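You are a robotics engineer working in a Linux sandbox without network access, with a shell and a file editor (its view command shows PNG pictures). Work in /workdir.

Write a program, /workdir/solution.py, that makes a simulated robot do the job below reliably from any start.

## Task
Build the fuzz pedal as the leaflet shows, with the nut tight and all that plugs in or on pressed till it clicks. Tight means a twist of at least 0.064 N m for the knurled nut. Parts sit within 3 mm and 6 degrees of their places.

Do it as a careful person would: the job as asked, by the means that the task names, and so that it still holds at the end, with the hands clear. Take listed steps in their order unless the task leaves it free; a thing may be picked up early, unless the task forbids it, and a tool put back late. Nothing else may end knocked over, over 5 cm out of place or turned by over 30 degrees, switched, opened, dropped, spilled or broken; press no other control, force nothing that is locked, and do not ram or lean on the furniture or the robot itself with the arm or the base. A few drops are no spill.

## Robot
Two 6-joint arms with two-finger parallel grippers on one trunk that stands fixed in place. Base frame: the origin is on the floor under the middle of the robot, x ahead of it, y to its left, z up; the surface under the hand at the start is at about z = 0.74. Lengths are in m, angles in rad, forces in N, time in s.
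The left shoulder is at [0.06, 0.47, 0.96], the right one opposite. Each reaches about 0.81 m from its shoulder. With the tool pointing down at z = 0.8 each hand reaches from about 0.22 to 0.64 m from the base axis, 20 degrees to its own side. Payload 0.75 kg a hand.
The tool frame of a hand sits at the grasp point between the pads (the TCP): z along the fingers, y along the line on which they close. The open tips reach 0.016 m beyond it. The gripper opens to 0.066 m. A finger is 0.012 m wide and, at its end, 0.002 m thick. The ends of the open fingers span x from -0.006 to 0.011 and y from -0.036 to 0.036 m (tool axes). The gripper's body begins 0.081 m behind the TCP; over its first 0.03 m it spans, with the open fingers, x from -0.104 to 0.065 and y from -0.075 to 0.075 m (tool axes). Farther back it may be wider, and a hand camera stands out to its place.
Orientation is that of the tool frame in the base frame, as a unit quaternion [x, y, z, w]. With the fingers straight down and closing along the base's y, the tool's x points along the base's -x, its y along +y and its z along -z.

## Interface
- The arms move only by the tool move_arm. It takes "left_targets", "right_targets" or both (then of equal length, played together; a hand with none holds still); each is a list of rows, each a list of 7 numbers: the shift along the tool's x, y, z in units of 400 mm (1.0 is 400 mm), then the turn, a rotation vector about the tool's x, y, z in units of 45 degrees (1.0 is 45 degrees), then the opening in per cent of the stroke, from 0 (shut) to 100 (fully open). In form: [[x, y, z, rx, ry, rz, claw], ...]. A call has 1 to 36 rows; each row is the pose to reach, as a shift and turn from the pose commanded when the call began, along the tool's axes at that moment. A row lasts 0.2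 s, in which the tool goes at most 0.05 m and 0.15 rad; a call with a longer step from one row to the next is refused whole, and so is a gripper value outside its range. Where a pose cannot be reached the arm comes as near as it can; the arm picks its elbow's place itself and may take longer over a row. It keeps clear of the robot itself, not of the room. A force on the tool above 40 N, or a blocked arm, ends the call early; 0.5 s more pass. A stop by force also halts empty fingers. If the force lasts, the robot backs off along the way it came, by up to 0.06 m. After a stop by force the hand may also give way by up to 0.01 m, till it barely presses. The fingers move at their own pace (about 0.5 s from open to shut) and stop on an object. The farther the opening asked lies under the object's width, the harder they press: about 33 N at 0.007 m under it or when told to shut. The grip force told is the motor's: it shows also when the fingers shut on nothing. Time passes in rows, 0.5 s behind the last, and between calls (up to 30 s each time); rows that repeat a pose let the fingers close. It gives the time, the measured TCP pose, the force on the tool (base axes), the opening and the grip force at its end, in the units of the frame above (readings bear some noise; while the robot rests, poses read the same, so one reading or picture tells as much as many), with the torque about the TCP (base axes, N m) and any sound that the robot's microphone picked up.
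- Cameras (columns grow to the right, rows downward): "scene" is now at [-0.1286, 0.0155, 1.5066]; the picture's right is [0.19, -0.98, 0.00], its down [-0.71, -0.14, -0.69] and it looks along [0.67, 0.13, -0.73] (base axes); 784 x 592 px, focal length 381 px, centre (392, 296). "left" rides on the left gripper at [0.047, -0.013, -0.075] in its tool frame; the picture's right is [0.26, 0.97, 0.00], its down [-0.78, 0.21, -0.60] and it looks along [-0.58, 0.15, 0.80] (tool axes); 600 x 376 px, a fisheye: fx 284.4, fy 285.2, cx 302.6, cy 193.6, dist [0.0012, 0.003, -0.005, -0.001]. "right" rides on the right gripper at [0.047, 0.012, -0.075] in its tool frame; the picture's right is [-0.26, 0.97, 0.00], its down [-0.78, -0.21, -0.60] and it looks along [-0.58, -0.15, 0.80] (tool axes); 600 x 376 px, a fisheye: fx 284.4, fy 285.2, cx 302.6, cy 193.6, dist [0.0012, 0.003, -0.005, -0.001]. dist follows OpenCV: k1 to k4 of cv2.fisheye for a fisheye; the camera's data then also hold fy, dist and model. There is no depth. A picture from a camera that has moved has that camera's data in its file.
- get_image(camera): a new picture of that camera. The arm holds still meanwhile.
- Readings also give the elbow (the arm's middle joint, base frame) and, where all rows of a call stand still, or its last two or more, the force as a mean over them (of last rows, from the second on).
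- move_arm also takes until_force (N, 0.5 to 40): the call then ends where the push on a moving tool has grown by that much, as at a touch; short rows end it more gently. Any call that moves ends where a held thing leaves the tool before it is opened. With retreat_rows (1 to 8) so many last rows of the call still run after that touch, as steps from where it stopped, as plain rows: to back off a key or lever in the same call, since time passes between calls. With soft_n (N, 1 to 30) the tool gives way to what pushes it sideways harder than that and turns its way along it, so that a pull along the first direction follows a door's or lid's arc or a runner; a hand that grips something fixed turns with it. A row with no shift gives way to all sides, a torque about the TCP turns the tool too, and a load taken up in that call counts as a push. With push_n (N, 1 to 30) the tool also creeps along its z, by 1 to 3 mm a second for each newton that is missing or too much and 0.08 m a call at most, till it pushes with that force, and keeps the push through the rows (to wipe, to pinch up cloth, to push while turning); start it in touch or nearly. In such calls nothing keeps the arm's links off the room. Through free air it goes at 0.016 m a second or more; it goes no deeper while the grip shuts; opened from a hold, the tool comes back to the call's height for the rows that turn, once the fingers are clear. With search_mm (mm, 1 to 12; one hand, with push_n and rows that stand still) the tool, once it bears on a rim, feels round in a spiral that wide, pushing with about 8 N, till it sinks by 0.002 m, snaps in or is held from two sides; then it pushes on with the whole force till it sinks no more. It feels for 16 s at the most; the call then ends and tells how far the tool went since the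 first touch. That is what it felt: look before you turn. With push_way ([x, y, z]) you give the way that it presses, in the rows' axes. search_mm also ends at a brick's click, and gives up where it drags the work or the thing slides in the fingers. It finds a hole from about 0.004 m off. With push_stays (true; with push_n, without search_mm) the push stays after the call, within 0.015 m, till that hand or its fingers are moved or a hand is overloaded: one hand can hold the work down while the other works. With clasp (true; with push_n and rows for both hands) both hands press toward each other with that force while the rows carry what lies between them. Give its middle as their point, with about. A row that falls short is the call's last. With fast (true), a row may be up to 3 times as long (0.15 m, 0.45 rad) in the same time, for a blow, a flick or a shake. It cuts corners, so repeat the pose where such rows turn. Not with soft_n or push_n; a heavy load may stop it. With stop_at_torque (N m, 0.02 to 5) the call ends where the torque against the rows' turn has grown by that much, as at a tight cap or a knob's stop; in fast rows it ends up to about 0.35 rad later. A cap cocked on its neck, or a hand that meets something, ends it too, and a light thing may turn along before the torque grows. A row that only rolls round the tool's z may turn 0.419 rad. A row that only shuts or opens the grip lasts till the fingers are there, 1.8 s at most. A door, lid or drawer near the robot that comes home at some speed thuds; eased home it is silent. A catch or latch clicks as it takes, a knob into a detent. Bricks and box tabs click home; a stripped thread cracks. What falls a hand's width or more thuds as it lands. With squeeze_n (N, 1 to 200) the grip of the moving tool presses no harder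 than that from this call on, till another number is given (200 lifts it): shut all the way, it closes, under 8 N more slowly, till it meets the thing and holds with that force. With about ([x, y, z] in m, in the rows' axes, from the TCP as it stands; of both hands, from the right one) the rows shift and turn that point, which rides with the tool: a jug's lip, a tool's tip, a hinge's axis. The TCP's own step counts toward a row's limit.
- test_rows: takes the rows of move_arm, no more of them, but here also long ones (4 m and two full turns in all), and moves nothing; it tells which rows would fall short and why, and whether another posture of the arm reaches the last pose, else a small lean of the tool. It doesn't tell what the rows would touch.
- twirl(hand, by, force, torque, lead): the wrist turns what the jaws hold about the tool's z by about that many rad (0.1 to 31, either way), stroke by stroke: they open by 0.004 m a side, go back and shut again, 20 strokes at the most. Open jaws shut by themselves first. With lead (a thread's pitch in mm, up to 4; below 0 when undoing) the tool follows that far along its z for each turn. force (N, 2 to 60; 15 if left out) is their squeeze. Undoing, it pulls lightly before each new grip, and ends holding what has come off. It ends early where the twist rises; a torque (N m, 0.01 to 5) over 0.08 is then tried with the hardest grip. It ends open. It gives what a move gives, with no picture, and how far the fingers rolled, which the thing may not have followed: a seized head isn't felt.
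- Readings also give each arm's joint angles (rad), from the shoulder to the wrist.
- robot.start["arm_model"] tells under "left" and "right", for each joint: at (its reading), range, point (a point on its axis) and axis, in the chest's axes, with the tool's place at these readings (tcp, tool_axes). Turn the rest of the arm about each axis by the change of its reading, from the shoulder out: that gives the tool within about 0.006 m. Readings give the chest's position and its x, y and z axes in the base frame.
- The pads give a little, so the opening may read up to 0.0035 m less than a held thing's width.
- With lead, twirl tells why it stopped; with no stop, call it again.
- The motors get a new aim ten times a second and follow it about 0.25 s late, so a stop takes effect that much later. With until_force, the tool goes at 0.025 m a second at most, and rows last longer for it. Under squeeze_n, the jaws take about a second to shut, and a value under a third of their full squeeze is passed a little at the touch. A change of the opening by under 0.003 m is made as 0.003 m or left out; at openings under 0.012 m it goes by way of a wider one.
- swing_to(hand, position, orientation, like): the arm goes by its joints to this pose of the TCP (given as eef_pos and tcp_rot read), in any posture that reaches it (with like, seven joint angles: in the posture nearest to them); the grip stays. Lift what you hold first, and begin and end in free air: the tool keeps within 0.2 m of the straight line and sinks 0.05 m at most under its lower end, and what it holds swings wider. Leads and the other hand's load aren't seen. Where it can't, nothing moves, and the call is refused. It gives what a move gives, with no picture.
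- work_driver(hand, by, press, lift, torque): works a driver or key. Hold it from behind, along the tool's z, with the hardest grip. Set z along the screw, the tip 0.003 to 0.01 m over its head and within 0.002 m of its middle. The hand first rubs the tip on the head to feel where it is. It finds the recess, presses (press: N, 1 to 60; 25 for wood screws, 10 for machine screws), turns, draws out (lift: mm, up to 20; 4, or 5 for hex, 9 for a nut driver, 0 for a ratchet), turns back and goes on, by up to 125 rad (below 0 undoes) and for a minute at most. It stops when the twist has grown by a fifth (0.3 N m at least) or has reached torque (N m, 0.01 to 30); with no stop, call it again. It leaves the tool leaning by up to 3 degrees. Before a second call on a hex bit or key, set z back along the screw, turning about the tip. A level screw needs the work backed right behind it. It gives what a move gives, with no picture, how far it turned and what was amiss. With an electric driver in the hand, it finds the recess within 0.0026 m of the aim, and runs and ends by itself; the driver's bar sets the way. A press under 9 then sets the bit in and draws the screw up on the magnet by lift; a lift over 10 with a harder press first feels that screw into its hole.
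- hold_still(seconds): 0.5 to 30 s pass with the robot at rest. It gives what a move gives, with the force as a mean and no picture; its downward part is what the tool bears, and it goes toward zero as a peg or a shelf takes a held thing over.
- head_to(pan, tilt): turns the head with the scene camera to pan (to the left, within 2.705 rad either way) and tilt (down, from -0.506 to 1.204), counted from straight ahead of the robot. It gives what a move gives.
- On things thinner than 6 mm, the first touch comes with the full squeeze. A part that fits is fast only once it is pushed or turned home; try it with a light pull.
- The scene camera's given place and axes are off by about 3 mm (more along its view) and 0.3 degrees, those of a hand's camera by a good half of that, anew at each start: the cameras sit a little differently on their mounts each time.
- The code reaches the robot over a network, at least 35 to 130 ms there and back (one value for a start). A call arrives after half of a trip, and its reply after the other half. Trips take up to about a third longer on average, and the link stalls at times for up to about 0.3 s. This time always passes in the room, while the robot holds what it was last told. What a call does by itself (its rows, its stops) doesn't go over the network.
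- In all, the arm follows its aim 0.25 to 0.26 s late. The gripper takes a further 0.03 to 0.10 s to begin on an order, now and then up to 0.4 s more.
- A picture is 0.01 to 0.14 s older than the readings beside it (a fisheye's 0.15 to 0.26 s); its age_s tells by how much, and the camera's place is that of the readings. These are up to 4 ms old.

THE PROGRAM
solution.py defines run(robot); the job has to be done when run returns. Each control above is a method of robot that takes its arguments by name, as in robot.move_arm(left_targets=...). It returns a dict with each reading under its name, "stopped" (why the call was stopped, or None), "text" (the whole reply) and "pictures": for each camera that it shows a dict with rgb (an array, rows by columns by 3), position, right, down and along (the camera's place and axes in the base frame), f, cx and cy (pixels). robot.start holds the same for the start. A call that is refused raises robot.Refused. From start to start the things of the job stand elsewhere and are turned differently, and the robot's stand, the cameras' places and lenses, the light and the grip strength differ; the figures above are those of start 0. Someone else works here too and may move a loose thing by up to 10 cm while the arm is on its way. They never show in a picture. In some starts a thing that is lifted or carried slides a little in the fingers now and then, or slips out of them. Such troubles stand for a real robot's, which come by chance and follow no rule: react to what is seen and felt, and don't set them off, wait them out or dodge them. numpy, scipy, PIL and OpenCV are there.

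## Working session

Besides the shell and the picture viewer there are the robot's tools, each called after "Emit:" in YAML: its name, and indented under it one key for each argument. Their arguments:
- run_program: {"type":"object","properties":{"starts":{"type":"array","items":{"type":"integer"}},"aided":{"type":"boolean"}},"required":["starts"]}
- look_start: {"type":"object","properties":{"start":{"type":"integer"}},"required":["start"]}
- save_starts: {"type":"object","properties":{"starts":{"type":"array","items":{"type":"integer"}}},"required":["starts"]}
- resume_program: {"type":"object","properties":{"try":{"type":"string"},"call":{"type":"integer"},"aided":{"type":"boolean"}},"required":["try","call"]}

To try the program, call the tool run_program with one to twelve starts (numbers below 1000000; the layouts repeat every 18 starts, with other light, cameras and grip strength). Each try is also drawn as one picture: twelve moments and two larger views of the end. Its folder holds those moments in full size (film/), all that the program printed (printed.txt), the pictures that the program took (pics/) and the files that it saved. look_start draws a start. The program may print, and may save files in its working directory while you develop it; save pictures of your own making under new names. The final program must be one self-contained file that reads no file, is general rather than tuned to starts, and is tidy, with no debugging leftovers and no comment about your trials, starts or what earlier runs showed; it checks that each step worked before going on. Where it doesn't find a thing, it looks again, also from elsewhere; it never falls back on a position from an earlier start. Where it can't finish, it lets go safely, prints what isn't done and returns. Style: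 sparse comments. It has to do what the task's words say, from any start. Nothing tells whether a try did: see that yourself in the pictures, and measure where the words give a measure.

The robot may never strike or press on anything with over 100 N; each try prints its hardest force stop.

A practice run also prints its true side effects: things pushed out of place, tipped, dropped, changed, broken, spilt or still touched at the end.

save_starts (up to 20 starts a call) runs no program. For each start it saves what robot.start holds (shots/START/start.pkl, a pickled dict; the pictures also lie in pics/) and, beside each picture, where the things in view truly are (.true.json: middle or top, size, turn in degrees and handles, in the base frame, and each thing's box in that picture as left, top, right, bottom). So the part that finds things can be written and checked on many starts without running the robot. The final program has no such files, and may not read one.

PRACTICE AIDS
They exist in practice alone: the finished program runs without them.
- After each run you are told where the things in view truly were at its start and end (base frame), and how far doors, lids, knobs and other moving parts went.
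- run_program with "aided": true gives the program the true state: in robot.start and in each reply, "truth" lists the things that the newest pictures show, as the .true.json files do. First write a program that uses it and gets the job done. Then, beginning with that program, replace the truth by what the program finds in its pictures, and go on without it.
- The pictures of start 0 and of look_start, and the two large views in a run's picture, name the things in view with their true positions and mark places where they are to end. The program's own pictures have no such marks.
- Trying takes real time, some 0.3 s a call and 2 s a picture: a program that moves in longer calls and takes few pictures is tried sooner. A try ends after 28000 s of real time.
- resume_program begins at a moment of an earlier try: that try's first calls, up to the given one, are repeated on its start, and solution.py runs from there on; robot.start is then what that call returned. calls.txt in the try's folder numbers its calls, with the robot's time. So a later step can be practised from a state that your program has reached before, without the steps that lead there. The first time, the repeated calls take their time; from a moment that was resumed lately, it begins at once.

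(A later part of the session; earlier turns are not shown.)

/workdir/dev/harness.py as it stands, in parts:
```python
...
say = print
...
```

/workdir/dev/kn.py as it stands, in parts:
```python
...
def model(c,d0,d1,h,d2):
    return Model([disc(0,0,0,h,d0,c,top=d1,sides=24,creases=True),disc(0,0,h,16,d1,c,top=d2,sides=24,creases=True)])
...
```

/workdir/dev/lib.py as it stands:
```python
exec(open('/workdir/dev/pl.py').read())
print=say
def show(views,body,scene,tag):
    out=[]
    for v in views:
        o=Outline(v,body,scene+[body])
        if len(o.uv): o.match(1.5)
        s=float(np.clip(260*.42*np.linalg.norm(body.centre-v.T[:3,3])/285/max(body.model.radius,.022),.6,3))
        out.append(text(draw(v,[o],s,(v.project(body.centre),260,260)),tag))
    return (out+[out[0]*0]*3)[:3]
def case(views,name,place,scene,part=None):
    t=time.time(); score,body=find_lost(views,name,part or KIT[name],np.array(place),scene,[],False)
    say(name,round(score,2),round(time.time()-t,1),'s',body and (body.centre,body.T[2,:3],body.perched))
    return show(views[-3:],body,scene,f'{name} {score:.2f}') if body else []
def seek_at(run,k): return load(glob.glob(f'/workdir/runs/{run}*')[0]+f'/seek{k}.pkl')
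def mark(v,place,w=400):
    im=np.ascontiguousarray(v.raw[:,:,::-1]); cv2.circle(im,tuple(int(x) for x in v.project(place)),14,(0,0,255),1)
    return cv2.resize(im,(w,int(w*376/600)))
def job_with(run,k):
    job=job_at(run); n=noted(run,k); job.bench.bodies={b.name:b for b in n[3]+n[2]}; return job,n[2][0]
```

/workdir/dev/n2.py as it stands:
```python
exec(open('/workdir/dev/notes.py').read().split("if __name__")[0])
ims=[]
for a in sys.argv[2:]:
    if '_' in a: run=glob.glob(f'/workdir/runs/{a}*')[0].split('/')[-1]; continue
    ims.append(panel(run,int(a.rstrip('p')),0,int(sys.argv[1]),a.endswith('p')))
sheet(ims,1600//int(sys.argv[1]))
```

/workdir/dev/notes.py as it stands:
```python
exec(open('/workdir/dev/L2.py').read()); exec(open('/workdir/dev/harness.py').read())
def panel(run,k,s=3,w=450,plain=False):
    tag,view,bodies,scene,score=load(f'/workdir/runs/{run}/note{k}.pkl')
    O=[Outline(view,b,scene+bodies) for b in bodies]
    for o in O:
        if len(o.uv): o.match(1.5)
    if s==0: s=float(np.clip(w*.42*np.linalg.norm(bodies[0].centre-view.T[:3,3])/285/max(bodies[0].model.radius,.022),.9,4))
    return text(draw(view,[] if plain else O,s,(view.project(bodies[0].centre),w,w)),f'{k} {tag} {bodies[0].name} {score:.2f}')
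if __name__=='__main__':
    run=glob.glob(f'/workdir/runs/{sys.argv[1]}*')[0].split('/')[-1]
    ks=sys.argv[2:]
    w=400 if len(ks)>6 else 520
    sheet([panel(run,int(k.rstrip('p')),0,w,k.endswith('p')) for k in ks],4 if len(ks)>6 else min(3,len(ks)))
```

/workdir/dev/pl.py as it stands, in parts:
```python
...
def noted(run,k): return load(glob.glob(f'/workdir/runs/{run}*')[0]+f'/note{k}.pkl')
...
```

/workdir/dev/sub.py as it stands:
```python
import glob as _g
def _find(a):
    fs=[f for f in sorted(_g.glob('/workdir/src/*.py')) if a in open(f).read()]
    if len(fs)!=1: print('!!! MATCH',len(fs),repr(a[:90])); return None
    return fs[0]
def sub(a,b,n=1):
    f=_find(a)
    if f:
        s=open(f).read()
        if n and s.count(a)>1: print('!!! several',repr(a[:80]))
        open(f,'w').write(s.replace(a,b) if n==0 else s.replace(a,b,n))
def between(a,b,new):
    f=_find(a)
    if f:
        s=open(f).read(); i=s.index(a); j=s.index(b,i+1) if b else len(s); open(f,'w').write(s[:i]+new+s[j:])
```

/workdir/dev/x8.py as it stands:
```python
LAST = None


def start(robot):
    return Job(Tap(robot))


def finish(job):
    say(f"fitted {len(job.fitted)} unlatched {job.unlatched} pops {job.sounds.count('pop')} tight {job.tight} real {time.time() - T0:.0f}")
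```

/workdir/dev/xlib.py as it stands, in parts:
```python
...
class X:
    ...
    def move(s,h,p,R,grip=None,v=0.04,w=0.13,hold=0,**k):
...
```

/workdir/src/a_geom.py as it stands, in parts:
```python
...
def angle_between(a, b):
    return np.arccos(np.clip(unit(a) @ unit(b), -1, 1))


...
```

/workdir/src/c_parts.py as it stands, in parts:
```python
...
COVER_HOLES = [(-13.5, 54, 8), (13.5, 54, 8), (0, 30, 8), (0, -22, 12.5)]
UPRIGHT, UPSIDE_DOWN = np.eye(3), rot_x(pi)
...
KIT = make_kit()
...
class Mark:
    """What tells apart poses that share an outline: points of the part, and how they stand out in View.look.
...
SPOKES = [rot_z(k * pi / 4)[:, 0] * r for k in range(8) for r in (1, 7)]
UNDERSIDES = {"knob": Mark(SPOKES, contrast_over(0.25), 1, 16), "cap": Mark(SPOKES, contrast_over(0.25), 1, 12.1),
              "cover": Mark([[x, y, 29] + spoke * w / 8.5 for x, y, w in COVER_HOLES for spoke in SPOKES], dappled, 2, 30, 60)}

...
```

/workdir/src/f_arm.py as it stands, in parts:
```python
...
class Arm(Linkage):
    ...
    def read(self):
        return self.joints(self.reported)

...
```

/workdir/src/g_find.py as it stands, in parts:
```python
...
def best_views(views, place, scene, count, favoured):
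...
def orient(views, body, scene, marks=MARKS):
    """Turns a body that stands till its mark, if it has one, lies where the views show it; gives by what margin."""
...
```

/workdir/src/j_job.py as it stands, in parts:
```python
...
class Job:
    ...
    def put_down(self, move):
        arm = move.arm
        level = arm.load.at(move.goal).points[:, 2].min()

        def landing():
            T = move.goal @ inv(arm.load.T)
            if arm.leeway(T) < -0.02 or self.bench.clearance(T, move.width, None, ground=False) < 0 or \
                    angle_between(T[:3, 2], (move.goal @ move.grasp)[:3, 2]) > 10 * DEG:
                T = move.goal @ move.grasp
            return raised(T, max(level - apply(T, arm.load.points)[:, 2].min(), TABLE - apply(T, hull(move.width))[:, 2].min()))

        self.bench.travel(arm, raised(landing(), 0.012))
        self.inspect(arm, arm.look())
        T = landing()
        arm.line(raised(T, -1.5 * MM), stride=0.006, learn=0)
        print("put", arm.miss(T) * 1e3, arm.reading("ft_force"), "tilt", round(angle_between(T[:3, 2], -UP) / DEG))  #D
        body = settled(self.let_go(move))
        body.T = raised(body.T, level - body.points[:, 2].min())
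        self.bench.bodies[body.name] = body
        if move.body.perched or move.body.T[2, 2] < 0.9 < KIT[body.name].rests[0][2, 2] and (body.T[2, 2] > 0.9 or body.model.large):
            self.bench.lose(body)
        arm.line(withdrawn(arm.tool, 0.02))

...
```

```bash
cd /workdir; python3 dev/sm.py 060; grep -E "note|Trouble|take|put|BAFF|heard|DRAG|up \[|orient" runs/060_start63/log.txt | grep -v inspect | cut -c1-100 | awk '/search/{printf "%s %s %s |",$2,$4,$6; next} /up \[/{print; next} /orient/{next} {print}' | head -70
```

```text
060_start63 cover:?Tp?Tp?Tp?Tp?Tp?Tp?Tp?Tp?Tp?Tp?Tp?Tp?T [stopped in row 6 (left hand): held t] ?Tp?Tp?Tp?Tp?Tp?Tp?Tp?Tp?Tp?T [stopped in row 5 (left hand): held t] ?Tp?Tp?Tp?Tp?T [cover is not in fingers] ?TE
0 cover 0.69 |     up [ 1.   -0.01 -0.01] False
1 cover 0.60 |     up [ 1. -0. -0.] False
  note 2 locate cover score 0.61 d [ 0.48 -0.68  0.26] [ 0.28 -0.08  0.09]
take right cover miss [-0.11 -0.74  0.14] tilt 14
put [-0.97  0.23 -0.8 ] [-3.6 -2.7  4. ] tilt 52
5 cover 0.41 |     up [-0.  0. -1.] False
6 cover 0.48 |     up [ 0.01 -0.   -1.  ] False
7 cover 0.45 |     up [ 0.01 -0.    1.  ] False
8 cover 0.47 |     up [-0.01 -0.02 -1.  ] False
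  note 9 locate cover score 0.70 d [0.6  3.2  0.55] [-1.36 -0.32  0.4 ]
take right cover miss [-0.03 -1.89  1.18] tilt 1
put [ 1.05 -0.08  0.36] [ 0.  -0.1  2.1] tilt 0
12 cover 0.50 |     up [-0.  0.  1.] False
13 cover 0.50 |     up [-0.  0.  1.] False
14 cover 0.49 |     up [ 0.   -0.02 -1.  ] False
  note 15 locate cover score 0.51 d [ 0.6  -1.81 -0.6 ] [1.65 0.06 0.32]
take right cover miss [-0.53  1.68  0.23] tilt 2
put [ 1.74 -0.23  1.57] [-2.3 -2.   0.4] tilt 1
18 cover 0.48 |     up [-0.  0.  1.] False
19 cover 0.48 |     up [-0.  0.  1.] False
20 cover 0.46 |     up [0.02 0.   1.  ] False
21 cover 0.62 |     up [-0.01  0.   -1.  ] False
  note 22 locate cover score 0.75 d [ 0.59 -0.28  0.27] [ 0.03 -0.15 -0.01]
take right cover miss [ 0.39  0.43 -0.11] tilt 21
put [-2.16 -3.58 -0.35] [-3.  -7.3 -0.3] tilt 21
25 cover 0.52 |     up [ 0.02 -0.02 -1.  ] False
26 cover 0.49 |     up [ 0.01 -0.07 -1.  ] False
27 cover 0.51 |     up [-0.01  0.02 -1.  ] False
  note 28 locate cover score 0.60 d [4.44 0.75 0.92] [-0.15  0.95 -0.2 ]
take left cover miss [-1.11 -0.05  0.91] tilt 1
put [-0.08  1.39 -3.72] [-0.7  1.5  9. ] tilt 0
31 cover 0.48 |     up [-0.01  0.01 -1.  ] False
32 cover 0.53 |     up [ 0.    0.02 -1.  ] False
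33 cover 0.55 |     up [-0. -0. -1.] False
  note 34 locate cover score 0.82 d [-1.9   0.2   0.35] [0.14 0.39 0.06]
take left cover miss [ 0.24 -1.04  0.42] tilt 7
put [-1.61  4.38 -2.18] [-3.6  4.5 -0.4] tilt 7
37 cover 0.50 |     up [-0.01 -0.01 -1.  ] False
38 cover 0.56 |     up [-0.   -0.02 -1.  ] False
  note 39 locate cover score 0.74 d [ 1.63 -0.99  0.18] [-0.09  0.58 -1.02]
take right cover miss [-0.53 -0.09  1.92] tilt 20
put [-2.3  -1.99 -0.59] [1.3 0.8 0.6] tilt 21
42 cover 0.31 |     up [ 0.    0.04 -1.  ] False
43 cover 0.67 |     up [-0.  0. -1.] False
  note 44 locate cover score 0.77 d [-0.01  0.31  0.15] [-0.3  -0.17  0.08]
take right cover miss [-1.64 -2.38  0.57] tilt 21
put [ 0.18 -0.16 -0.26] [-2.8 -5.1  0.5] tilt 21
47 cover 0.58 |     up [-0.02  0.   -1.  ] False
48 cover 0.52 |     up [-0.01  0.03 -1.  ] False
  note 49 locate cover score 0.60 d [ 1.07  1.38 -0.34] [-1.    0.85  0.05]
take left cover miss [-0.63 -1.67  1.39] tilt 6
put [-1.15 -0.3   2.43] [-0.2 -1.2 -0.1] tilt 7
52 cover 0.53 |     up [-0.    0.01 -1.  ] False
53 cover 0.57 |     up [ 0.    0.03 -1.  ] False
  note 54 locate cover score 0.75 d [-1.4  -0.02  0.49] [ 0.38 -1.12 -0.08]
take left cover miss [0.7  0.72 1.58] tilt 1
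put [-0.89  0.79  0.05] [-0.6 -0.7  3.2] tilt 0
57 cover 0.52 |     up [ 0.01  0.04 -1.  ] False
58 cover 0.65 |     up [ 0.01  0.01 -1.  ] False
  note 59 locate cover score 0.77 d [-0.25 -0.02  0.39] [0.43 0.1  0.28]
take left cover miss [-0.1  -0.48  0.58] tilt 0
put [ 0.21 -0.33 -0.4 ] [-2.5  5.8  3.1] tilt 1
62 cover 0.53 |     up [-0.   -0.04 -1.  ] False
63 cover 0.63 |     up [-0. -0. -1.] False
  note 64 locate cover score 0.85 d [-0.57  0.44  0.01] [ 0.08 -0.17  0.07]
take left cover miss [0.03 1.75 0.32] tilt 0
put [ 0.31  0.57 -0.31] [-3.7  3.4  2.9] tilt 0
67 cover 0.35 |     up [-0.   -0.03 -1.  ] False
68 cover 0.52 |     up [ 0.   -0.03 -1.  ] False
  note 69 locate cover score 0.47 d [ 0.33 -1.18 -0.37] [3.05 0.54 0.09]
```

```bash
cd /workdir; export OMP_NUM_THREADS=1; python3 dev/n2.py 400 060_start63 0 1 2 4 8 9 22 43; grep orient runs/060_start63/log.txt | head -3
```

```text
      orient cover [0.04 0.04 0.12 0.24]
      orient cover [0.1  0.15 0.07 0.08]
      orient cover [-0.   -0.   -0.    0.03]
```

View /workdir/pics/m.png

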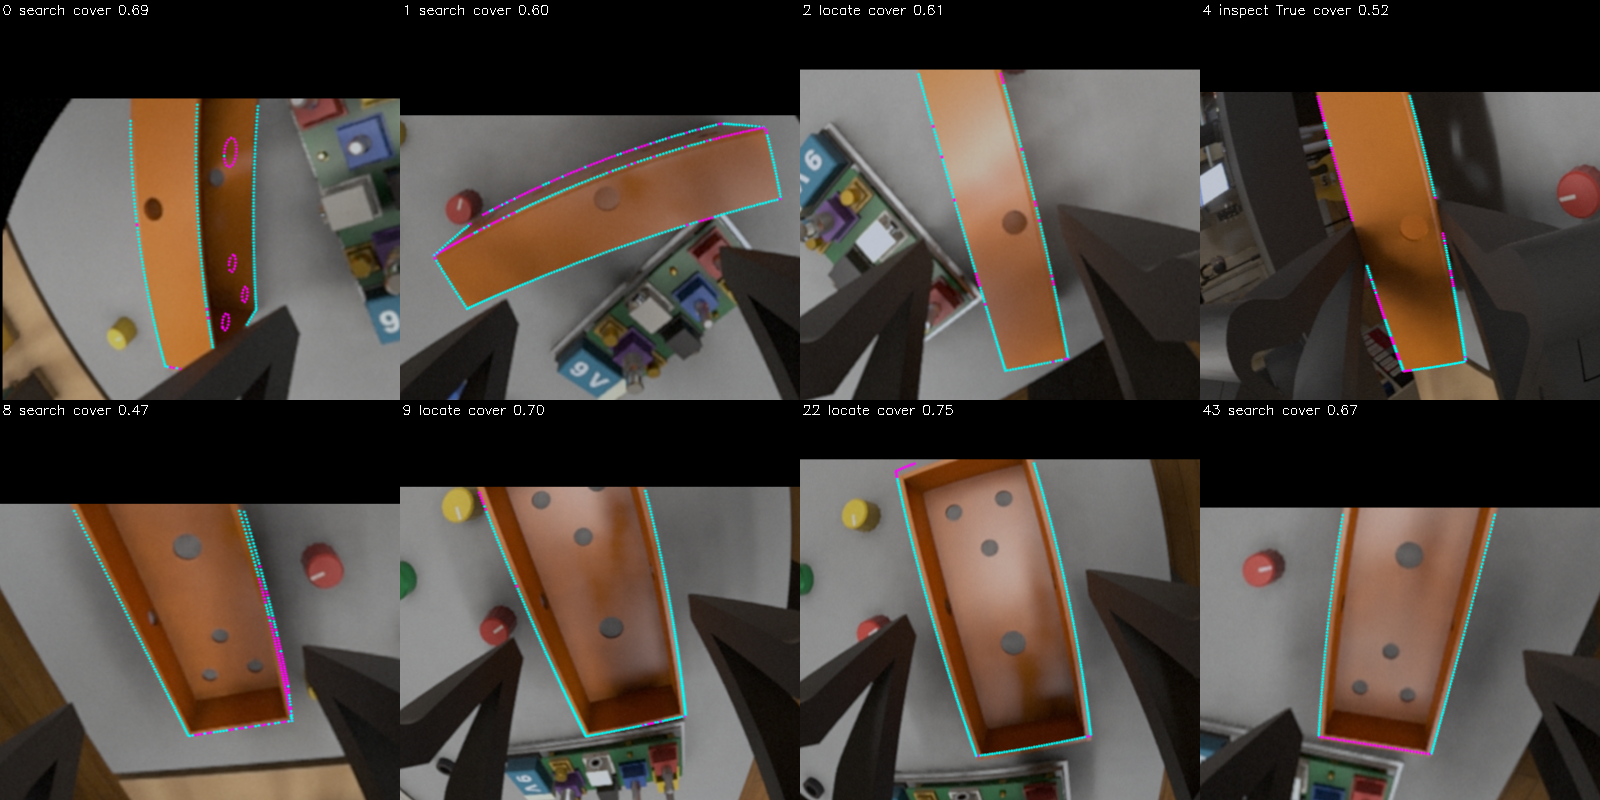

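```bash
cd /workdir; export OMP_NUM_THREADS=1; cat > dev/p1.py <<'EOF'
exec(open('/workdir/dev/sub.py').read())
sub('''"cover": Mark([[x, y, 29] + spoke * w / 8.5 for x, y, w in COVER_HOLES for spoke in SPOKES], dappled, 2, 30, 60)}''',
'''"cover": Mark([[x, y, 29] + spoke * w / 8.5 for x, y, w in COVER_HOLES for spoke in SPOKES] +
                            [[x, 6, 18.5] + spoke[::-1] for x in (-30, 30) for spoke in SPOKES * 3],
                            dappled, 2, 30, np.repeat([60, 1.5], [4 * len(SPOKES), 6 * len(SPOKES)]))}''')
sub('''        if move.body.perched or move.body.T[2, 2] < 0.9 < KIT[body.name].rests[0][2, 2] and (body.T[2, 2] > 0.9 or body.model.large):
''','''        righted = angle_between(move.body.T[2, :3], move.goal[2, :3]) > 0.3 and KIT[body.name].rests[0] is UPRIGHT
        if move.body.perched or righted:
''')
EOF
python3 dev/p1.py; cat > dev/t7.py <<'EOF'
exec(open('/workdir/dev/lib.py').read())
def print(*a):
    if 'orient' in a[0]: say('   ',a[2],end='')
for c in sys.argv[1:]:
    run,k=c.split(':'); views,name,place,scene=seek_at(run,k); body=noted(run,k)[2][0]; body.model=KIT['cover'].model
    for b in scene: b.model.large=b.model.radius>.04
    orient(best_views(views,place,[],3,views),body,scene,UNDERSIDES); say(c,'up',body.T[2,:3],'top faces',body.T[:3,2],'y',body.T[:3,1])
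EOF
python3 dev/t7.py 060_start63:{0,1,6,7,8,12,13,14,21,43} 058_start63:{155,171,181} 058_start71:{144,159,162,165,177,188} 058_start60:{140,149,155,164} 058_start62:121 058_start67:{114,125} 058_start65:{112,117}
```

```text
    [0.16 0.18 0.66 0.05]060_start63:0 up [1.   0.01 0.01] top faces [-0.41 -0.91  0.01] y [-0.91  0.41  0.01]
    [0.12 0.13 0.38 0.07]060_start63:1 up [1. 0. 0.] top faces [-0.41 -0.91  0.  ] y [-0.91  0.41  0.  ]
    [0.61 0.18 0.38 0.31]060_start63:6 up [ 0.01 -0.   -1.  ] top faces [ 0.  0. -1.] y [ 0.07 -1.   -0.  ]
    [0.1  0.1  0.14 0.16]060_start63:7 up [-0.01 -0.   -1.  ] top faces [ 0.01 -0.   -1.  ] y [-0.05  1.   -0.  ]
    [0.54 0.19 0.25 0.23]060_start63:8 up [-0.01 -0.02 -1.  ] top faces [-0.01  0.02 -1.  ] y [ 0.06 -1.   -0.02]
    [0.09 0.08 0.07 0.14]060_start63:12 up [ 0.  0. -1.] top faces [ 0. -0. -1.] y [-0.01 -1.    0.  ]
    [0.09 0.08 0.07 0.14]060_start63:13 up [ 0.  0. -1.] top faces [ 0. -0. -1.] y [-0.01 -1.    0.  ]
    [0.57 0.18 0.24 0.27]060_start63:14 up [ 0.   -0.02 -1.  ] top faces [ 0.    0.02 -1.  ] y [ 0.05 -1.   -0.02]
    [0.54 0.19 0.24 0.29]060_start63:21 up [-0.01  0.   -1.  ] top faces [-0. -0. -1.] y [ 0.07 -1.    0.  ]
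    [0.57 0.15 0.3  0.41]060_start63:43 up [-0.  0. -1.] top faces [ 0.  0. -1.] y [-0.08  1.    0.  ]
    [0.17 0.14 0.1  0.5 ]058_start63:155 up [ 1. -0. -0.] top faces [-0.41 -0.91 -0.  ] y [-0.91  0.41 -0.  ]
    [0.59 0.1  0.1  0.17]058_start63:171 up [1. 0. 0.] top faces [-0.41 -0.91  0.  ] y [-0.91  0.41  0.  ]
    [0.12 0.38 0.17 0.12]058_start63:181 up [ 1.   -0.01  0.01] top faces [-0.43 -0.9   0.01] y [-0.9   0.43 -0.01]
    [0.17 0.21 1.37 0.25]058_start71:144 up [0. 0. 1.] top faces [-0.  0.  1.] y [ 0.99 -0.16  0.  ]
    [0.17 0.53 0.15 0.17]058_start71:159 up [ 1.   -0.    0.01] top faces [ 0.02 -1.    0.01] y [-1.   -0.02 -0.  ]
    [0.27 0.08 0.1  0.81]058_start71:162 up [1.   0.   0.01] top faces [ 0.02 -1.    0.01] y [-1.   -0.02  0.  ]
    [0.3  0.26 0.2  0.34]058_start71:165 up [-0.04  0.01  1.  ] top faces [0.01 0.04 1.  ] y [-1.   -0.05  0.01]
    [0.37 0.29 0.22 0.27]058_start71:177 up [-0.   -0.01 -1.  ] top faces [ 0.01  0.   -1.  ] y [-1.    0.   -0.01]
    [1.47 0.24 0.17 0.2 ]058_start71:188 up [0.01 0.   1.  ] top faces [0.   0.01 1.  ] y [ 0.86 -0.5   0.  ]
    [0.16 0.12 0.21 0.93]058_start60:140 up [-0.52 -0.    0.85] top faces [-0.28 -0.44  0.85] y [ 0.84 -0.54 -0.  ]
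    [0.17 0.18 0.09 0.37]058_start60:149 up [-0. -1.  0.] top faces [0.87 0.5  0.  ] y [ 0.  0. -1.]
    [0.56 0.15 0.25 0.28]058_start60:155 up [ 0.   -0.03 -1.  ] top faces [-0.03 -0.01 -1.  ] y [ 0.87  0.49 -0.03]
    [1.42 0.29 0.27 0.3 ]058_start60:164 up [0. 0. 1.] top faces [-0.  0.  1.] y [ 0.95 -0.31  0.  ]
    [0.76 0.23 0.16 0.16]058_start62:121 up [-0.07 -0.    1.  ] top faces [0.07 0.01 1.  ] y [-0.15  0.99 -0.  ]
    [0.84 0.21 0.25 0.3 ]058_start67:114 up [ 0.01 -0.02 -1.  ] top faces [-0.02  0.02 -1.  ] y [ 0.99 -0.12 -0.02]
    [1.26 0.31 0.16 0.26]058_start67:125 up [-0. -0.  1.] top faces [ 0. -0.  1.] y [ 1.   -0.03 -0.  ]
    [1.15 0.24 0.23 0.24]058_start65:112 up [-0.24 -0.16  0.96] top faces [0.16 0.24 0.96] y [-0.39  0.91 -0.16]
    [1.04 0.32 0.24 0.28]058_start65:117 up [-0.   -0.01  1.  ] top faces [-0.01  0.    1.  ] y [-0.99  0.13 -0.01]
```

```bash
cd /workdir; ls; ls src dev; cat dev/build.sh; wc -c src/*
```

```text
__pycache__
cache
dev
pics
runs
shots
solution.py
src
src_bak1
src_bak2
src_bak3
src_bak4
src_bak5
src_bak6
src_bak7
src_old1
start0
dev:
L.py
L2.py
at.py
ba.py
bl.npy
bl.py
bl2.py
bm.py
build.sh
cal.py
cal0.pkl
cal1.pkl
cal2.py
cam.py
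cover.py
d1.py
d2.py
d3.py
d4.py
d5.py
d6.py
dbg1.py
dbg2.py
e1.py
e2.py
e3.py
e4.py
e5.py
e6.py
e7.py
exp1.py
film.py
fing.py
fr.py
fr2.py
full.py
h2.py
h3.py
h4.py
harness.py
heights.py
ident.py
jk.py
k.py
kin.py
kn.py
lay.py
lg.sh
lib.py
mkbench.py
n2.py
notes.py
nutlib.py
p1.py
par.sh
pics.py
pl.py
pm.py
ptr.py
q.py
q2.py
raw.py
rect.py
rs.sh
sag.py
shape.py
sk.py
sm.py
sol_048.py
st.py
st2.py
stf.py
sub.py
t1.py
t10.py
t11.py
t2.py
t3.py
t4.py
t5.py
t6.py
t7.py
t8.py
t9.py
tplan.py
tr.py
ts.py
ts2.py
tsurvey.py
x1.py
x10.py
x11.py
x2.py
x3.py
x4.py
x5.py
x6.py
x7.py
x8.py
x9.py
xlib.py
yw.py
yw2.py
zoom.py

src:
a_geom.py
b_model.py
c_parts.py
d_vision.py
e_fit.py
f_arm.py
g_find.py
h_plan.py
i_moves.py
j_job.py
#!/bin/bash
cd /workdir; cat src/*.py | sed 's/^    job = Job(robot)$/    job = start(robot)/' > solution.py; cat dev/harness.py "${1:-dev/x8.py}" >> solution.py; python3 -m py_compile solution.py && wc -l solution.py
  2351 src/a_geom.py
  8296 src/b_model.py
 10696 src/c_parts.py
 11132 src/d_vision.py
  4522 src/e_fit.py
 11834 src/f_arm.py
 23312 src/g_find.py
  5192 src/h_plan.py
 17879 src/i_moves.py
 34461 src/j_job.py
129675 total
```

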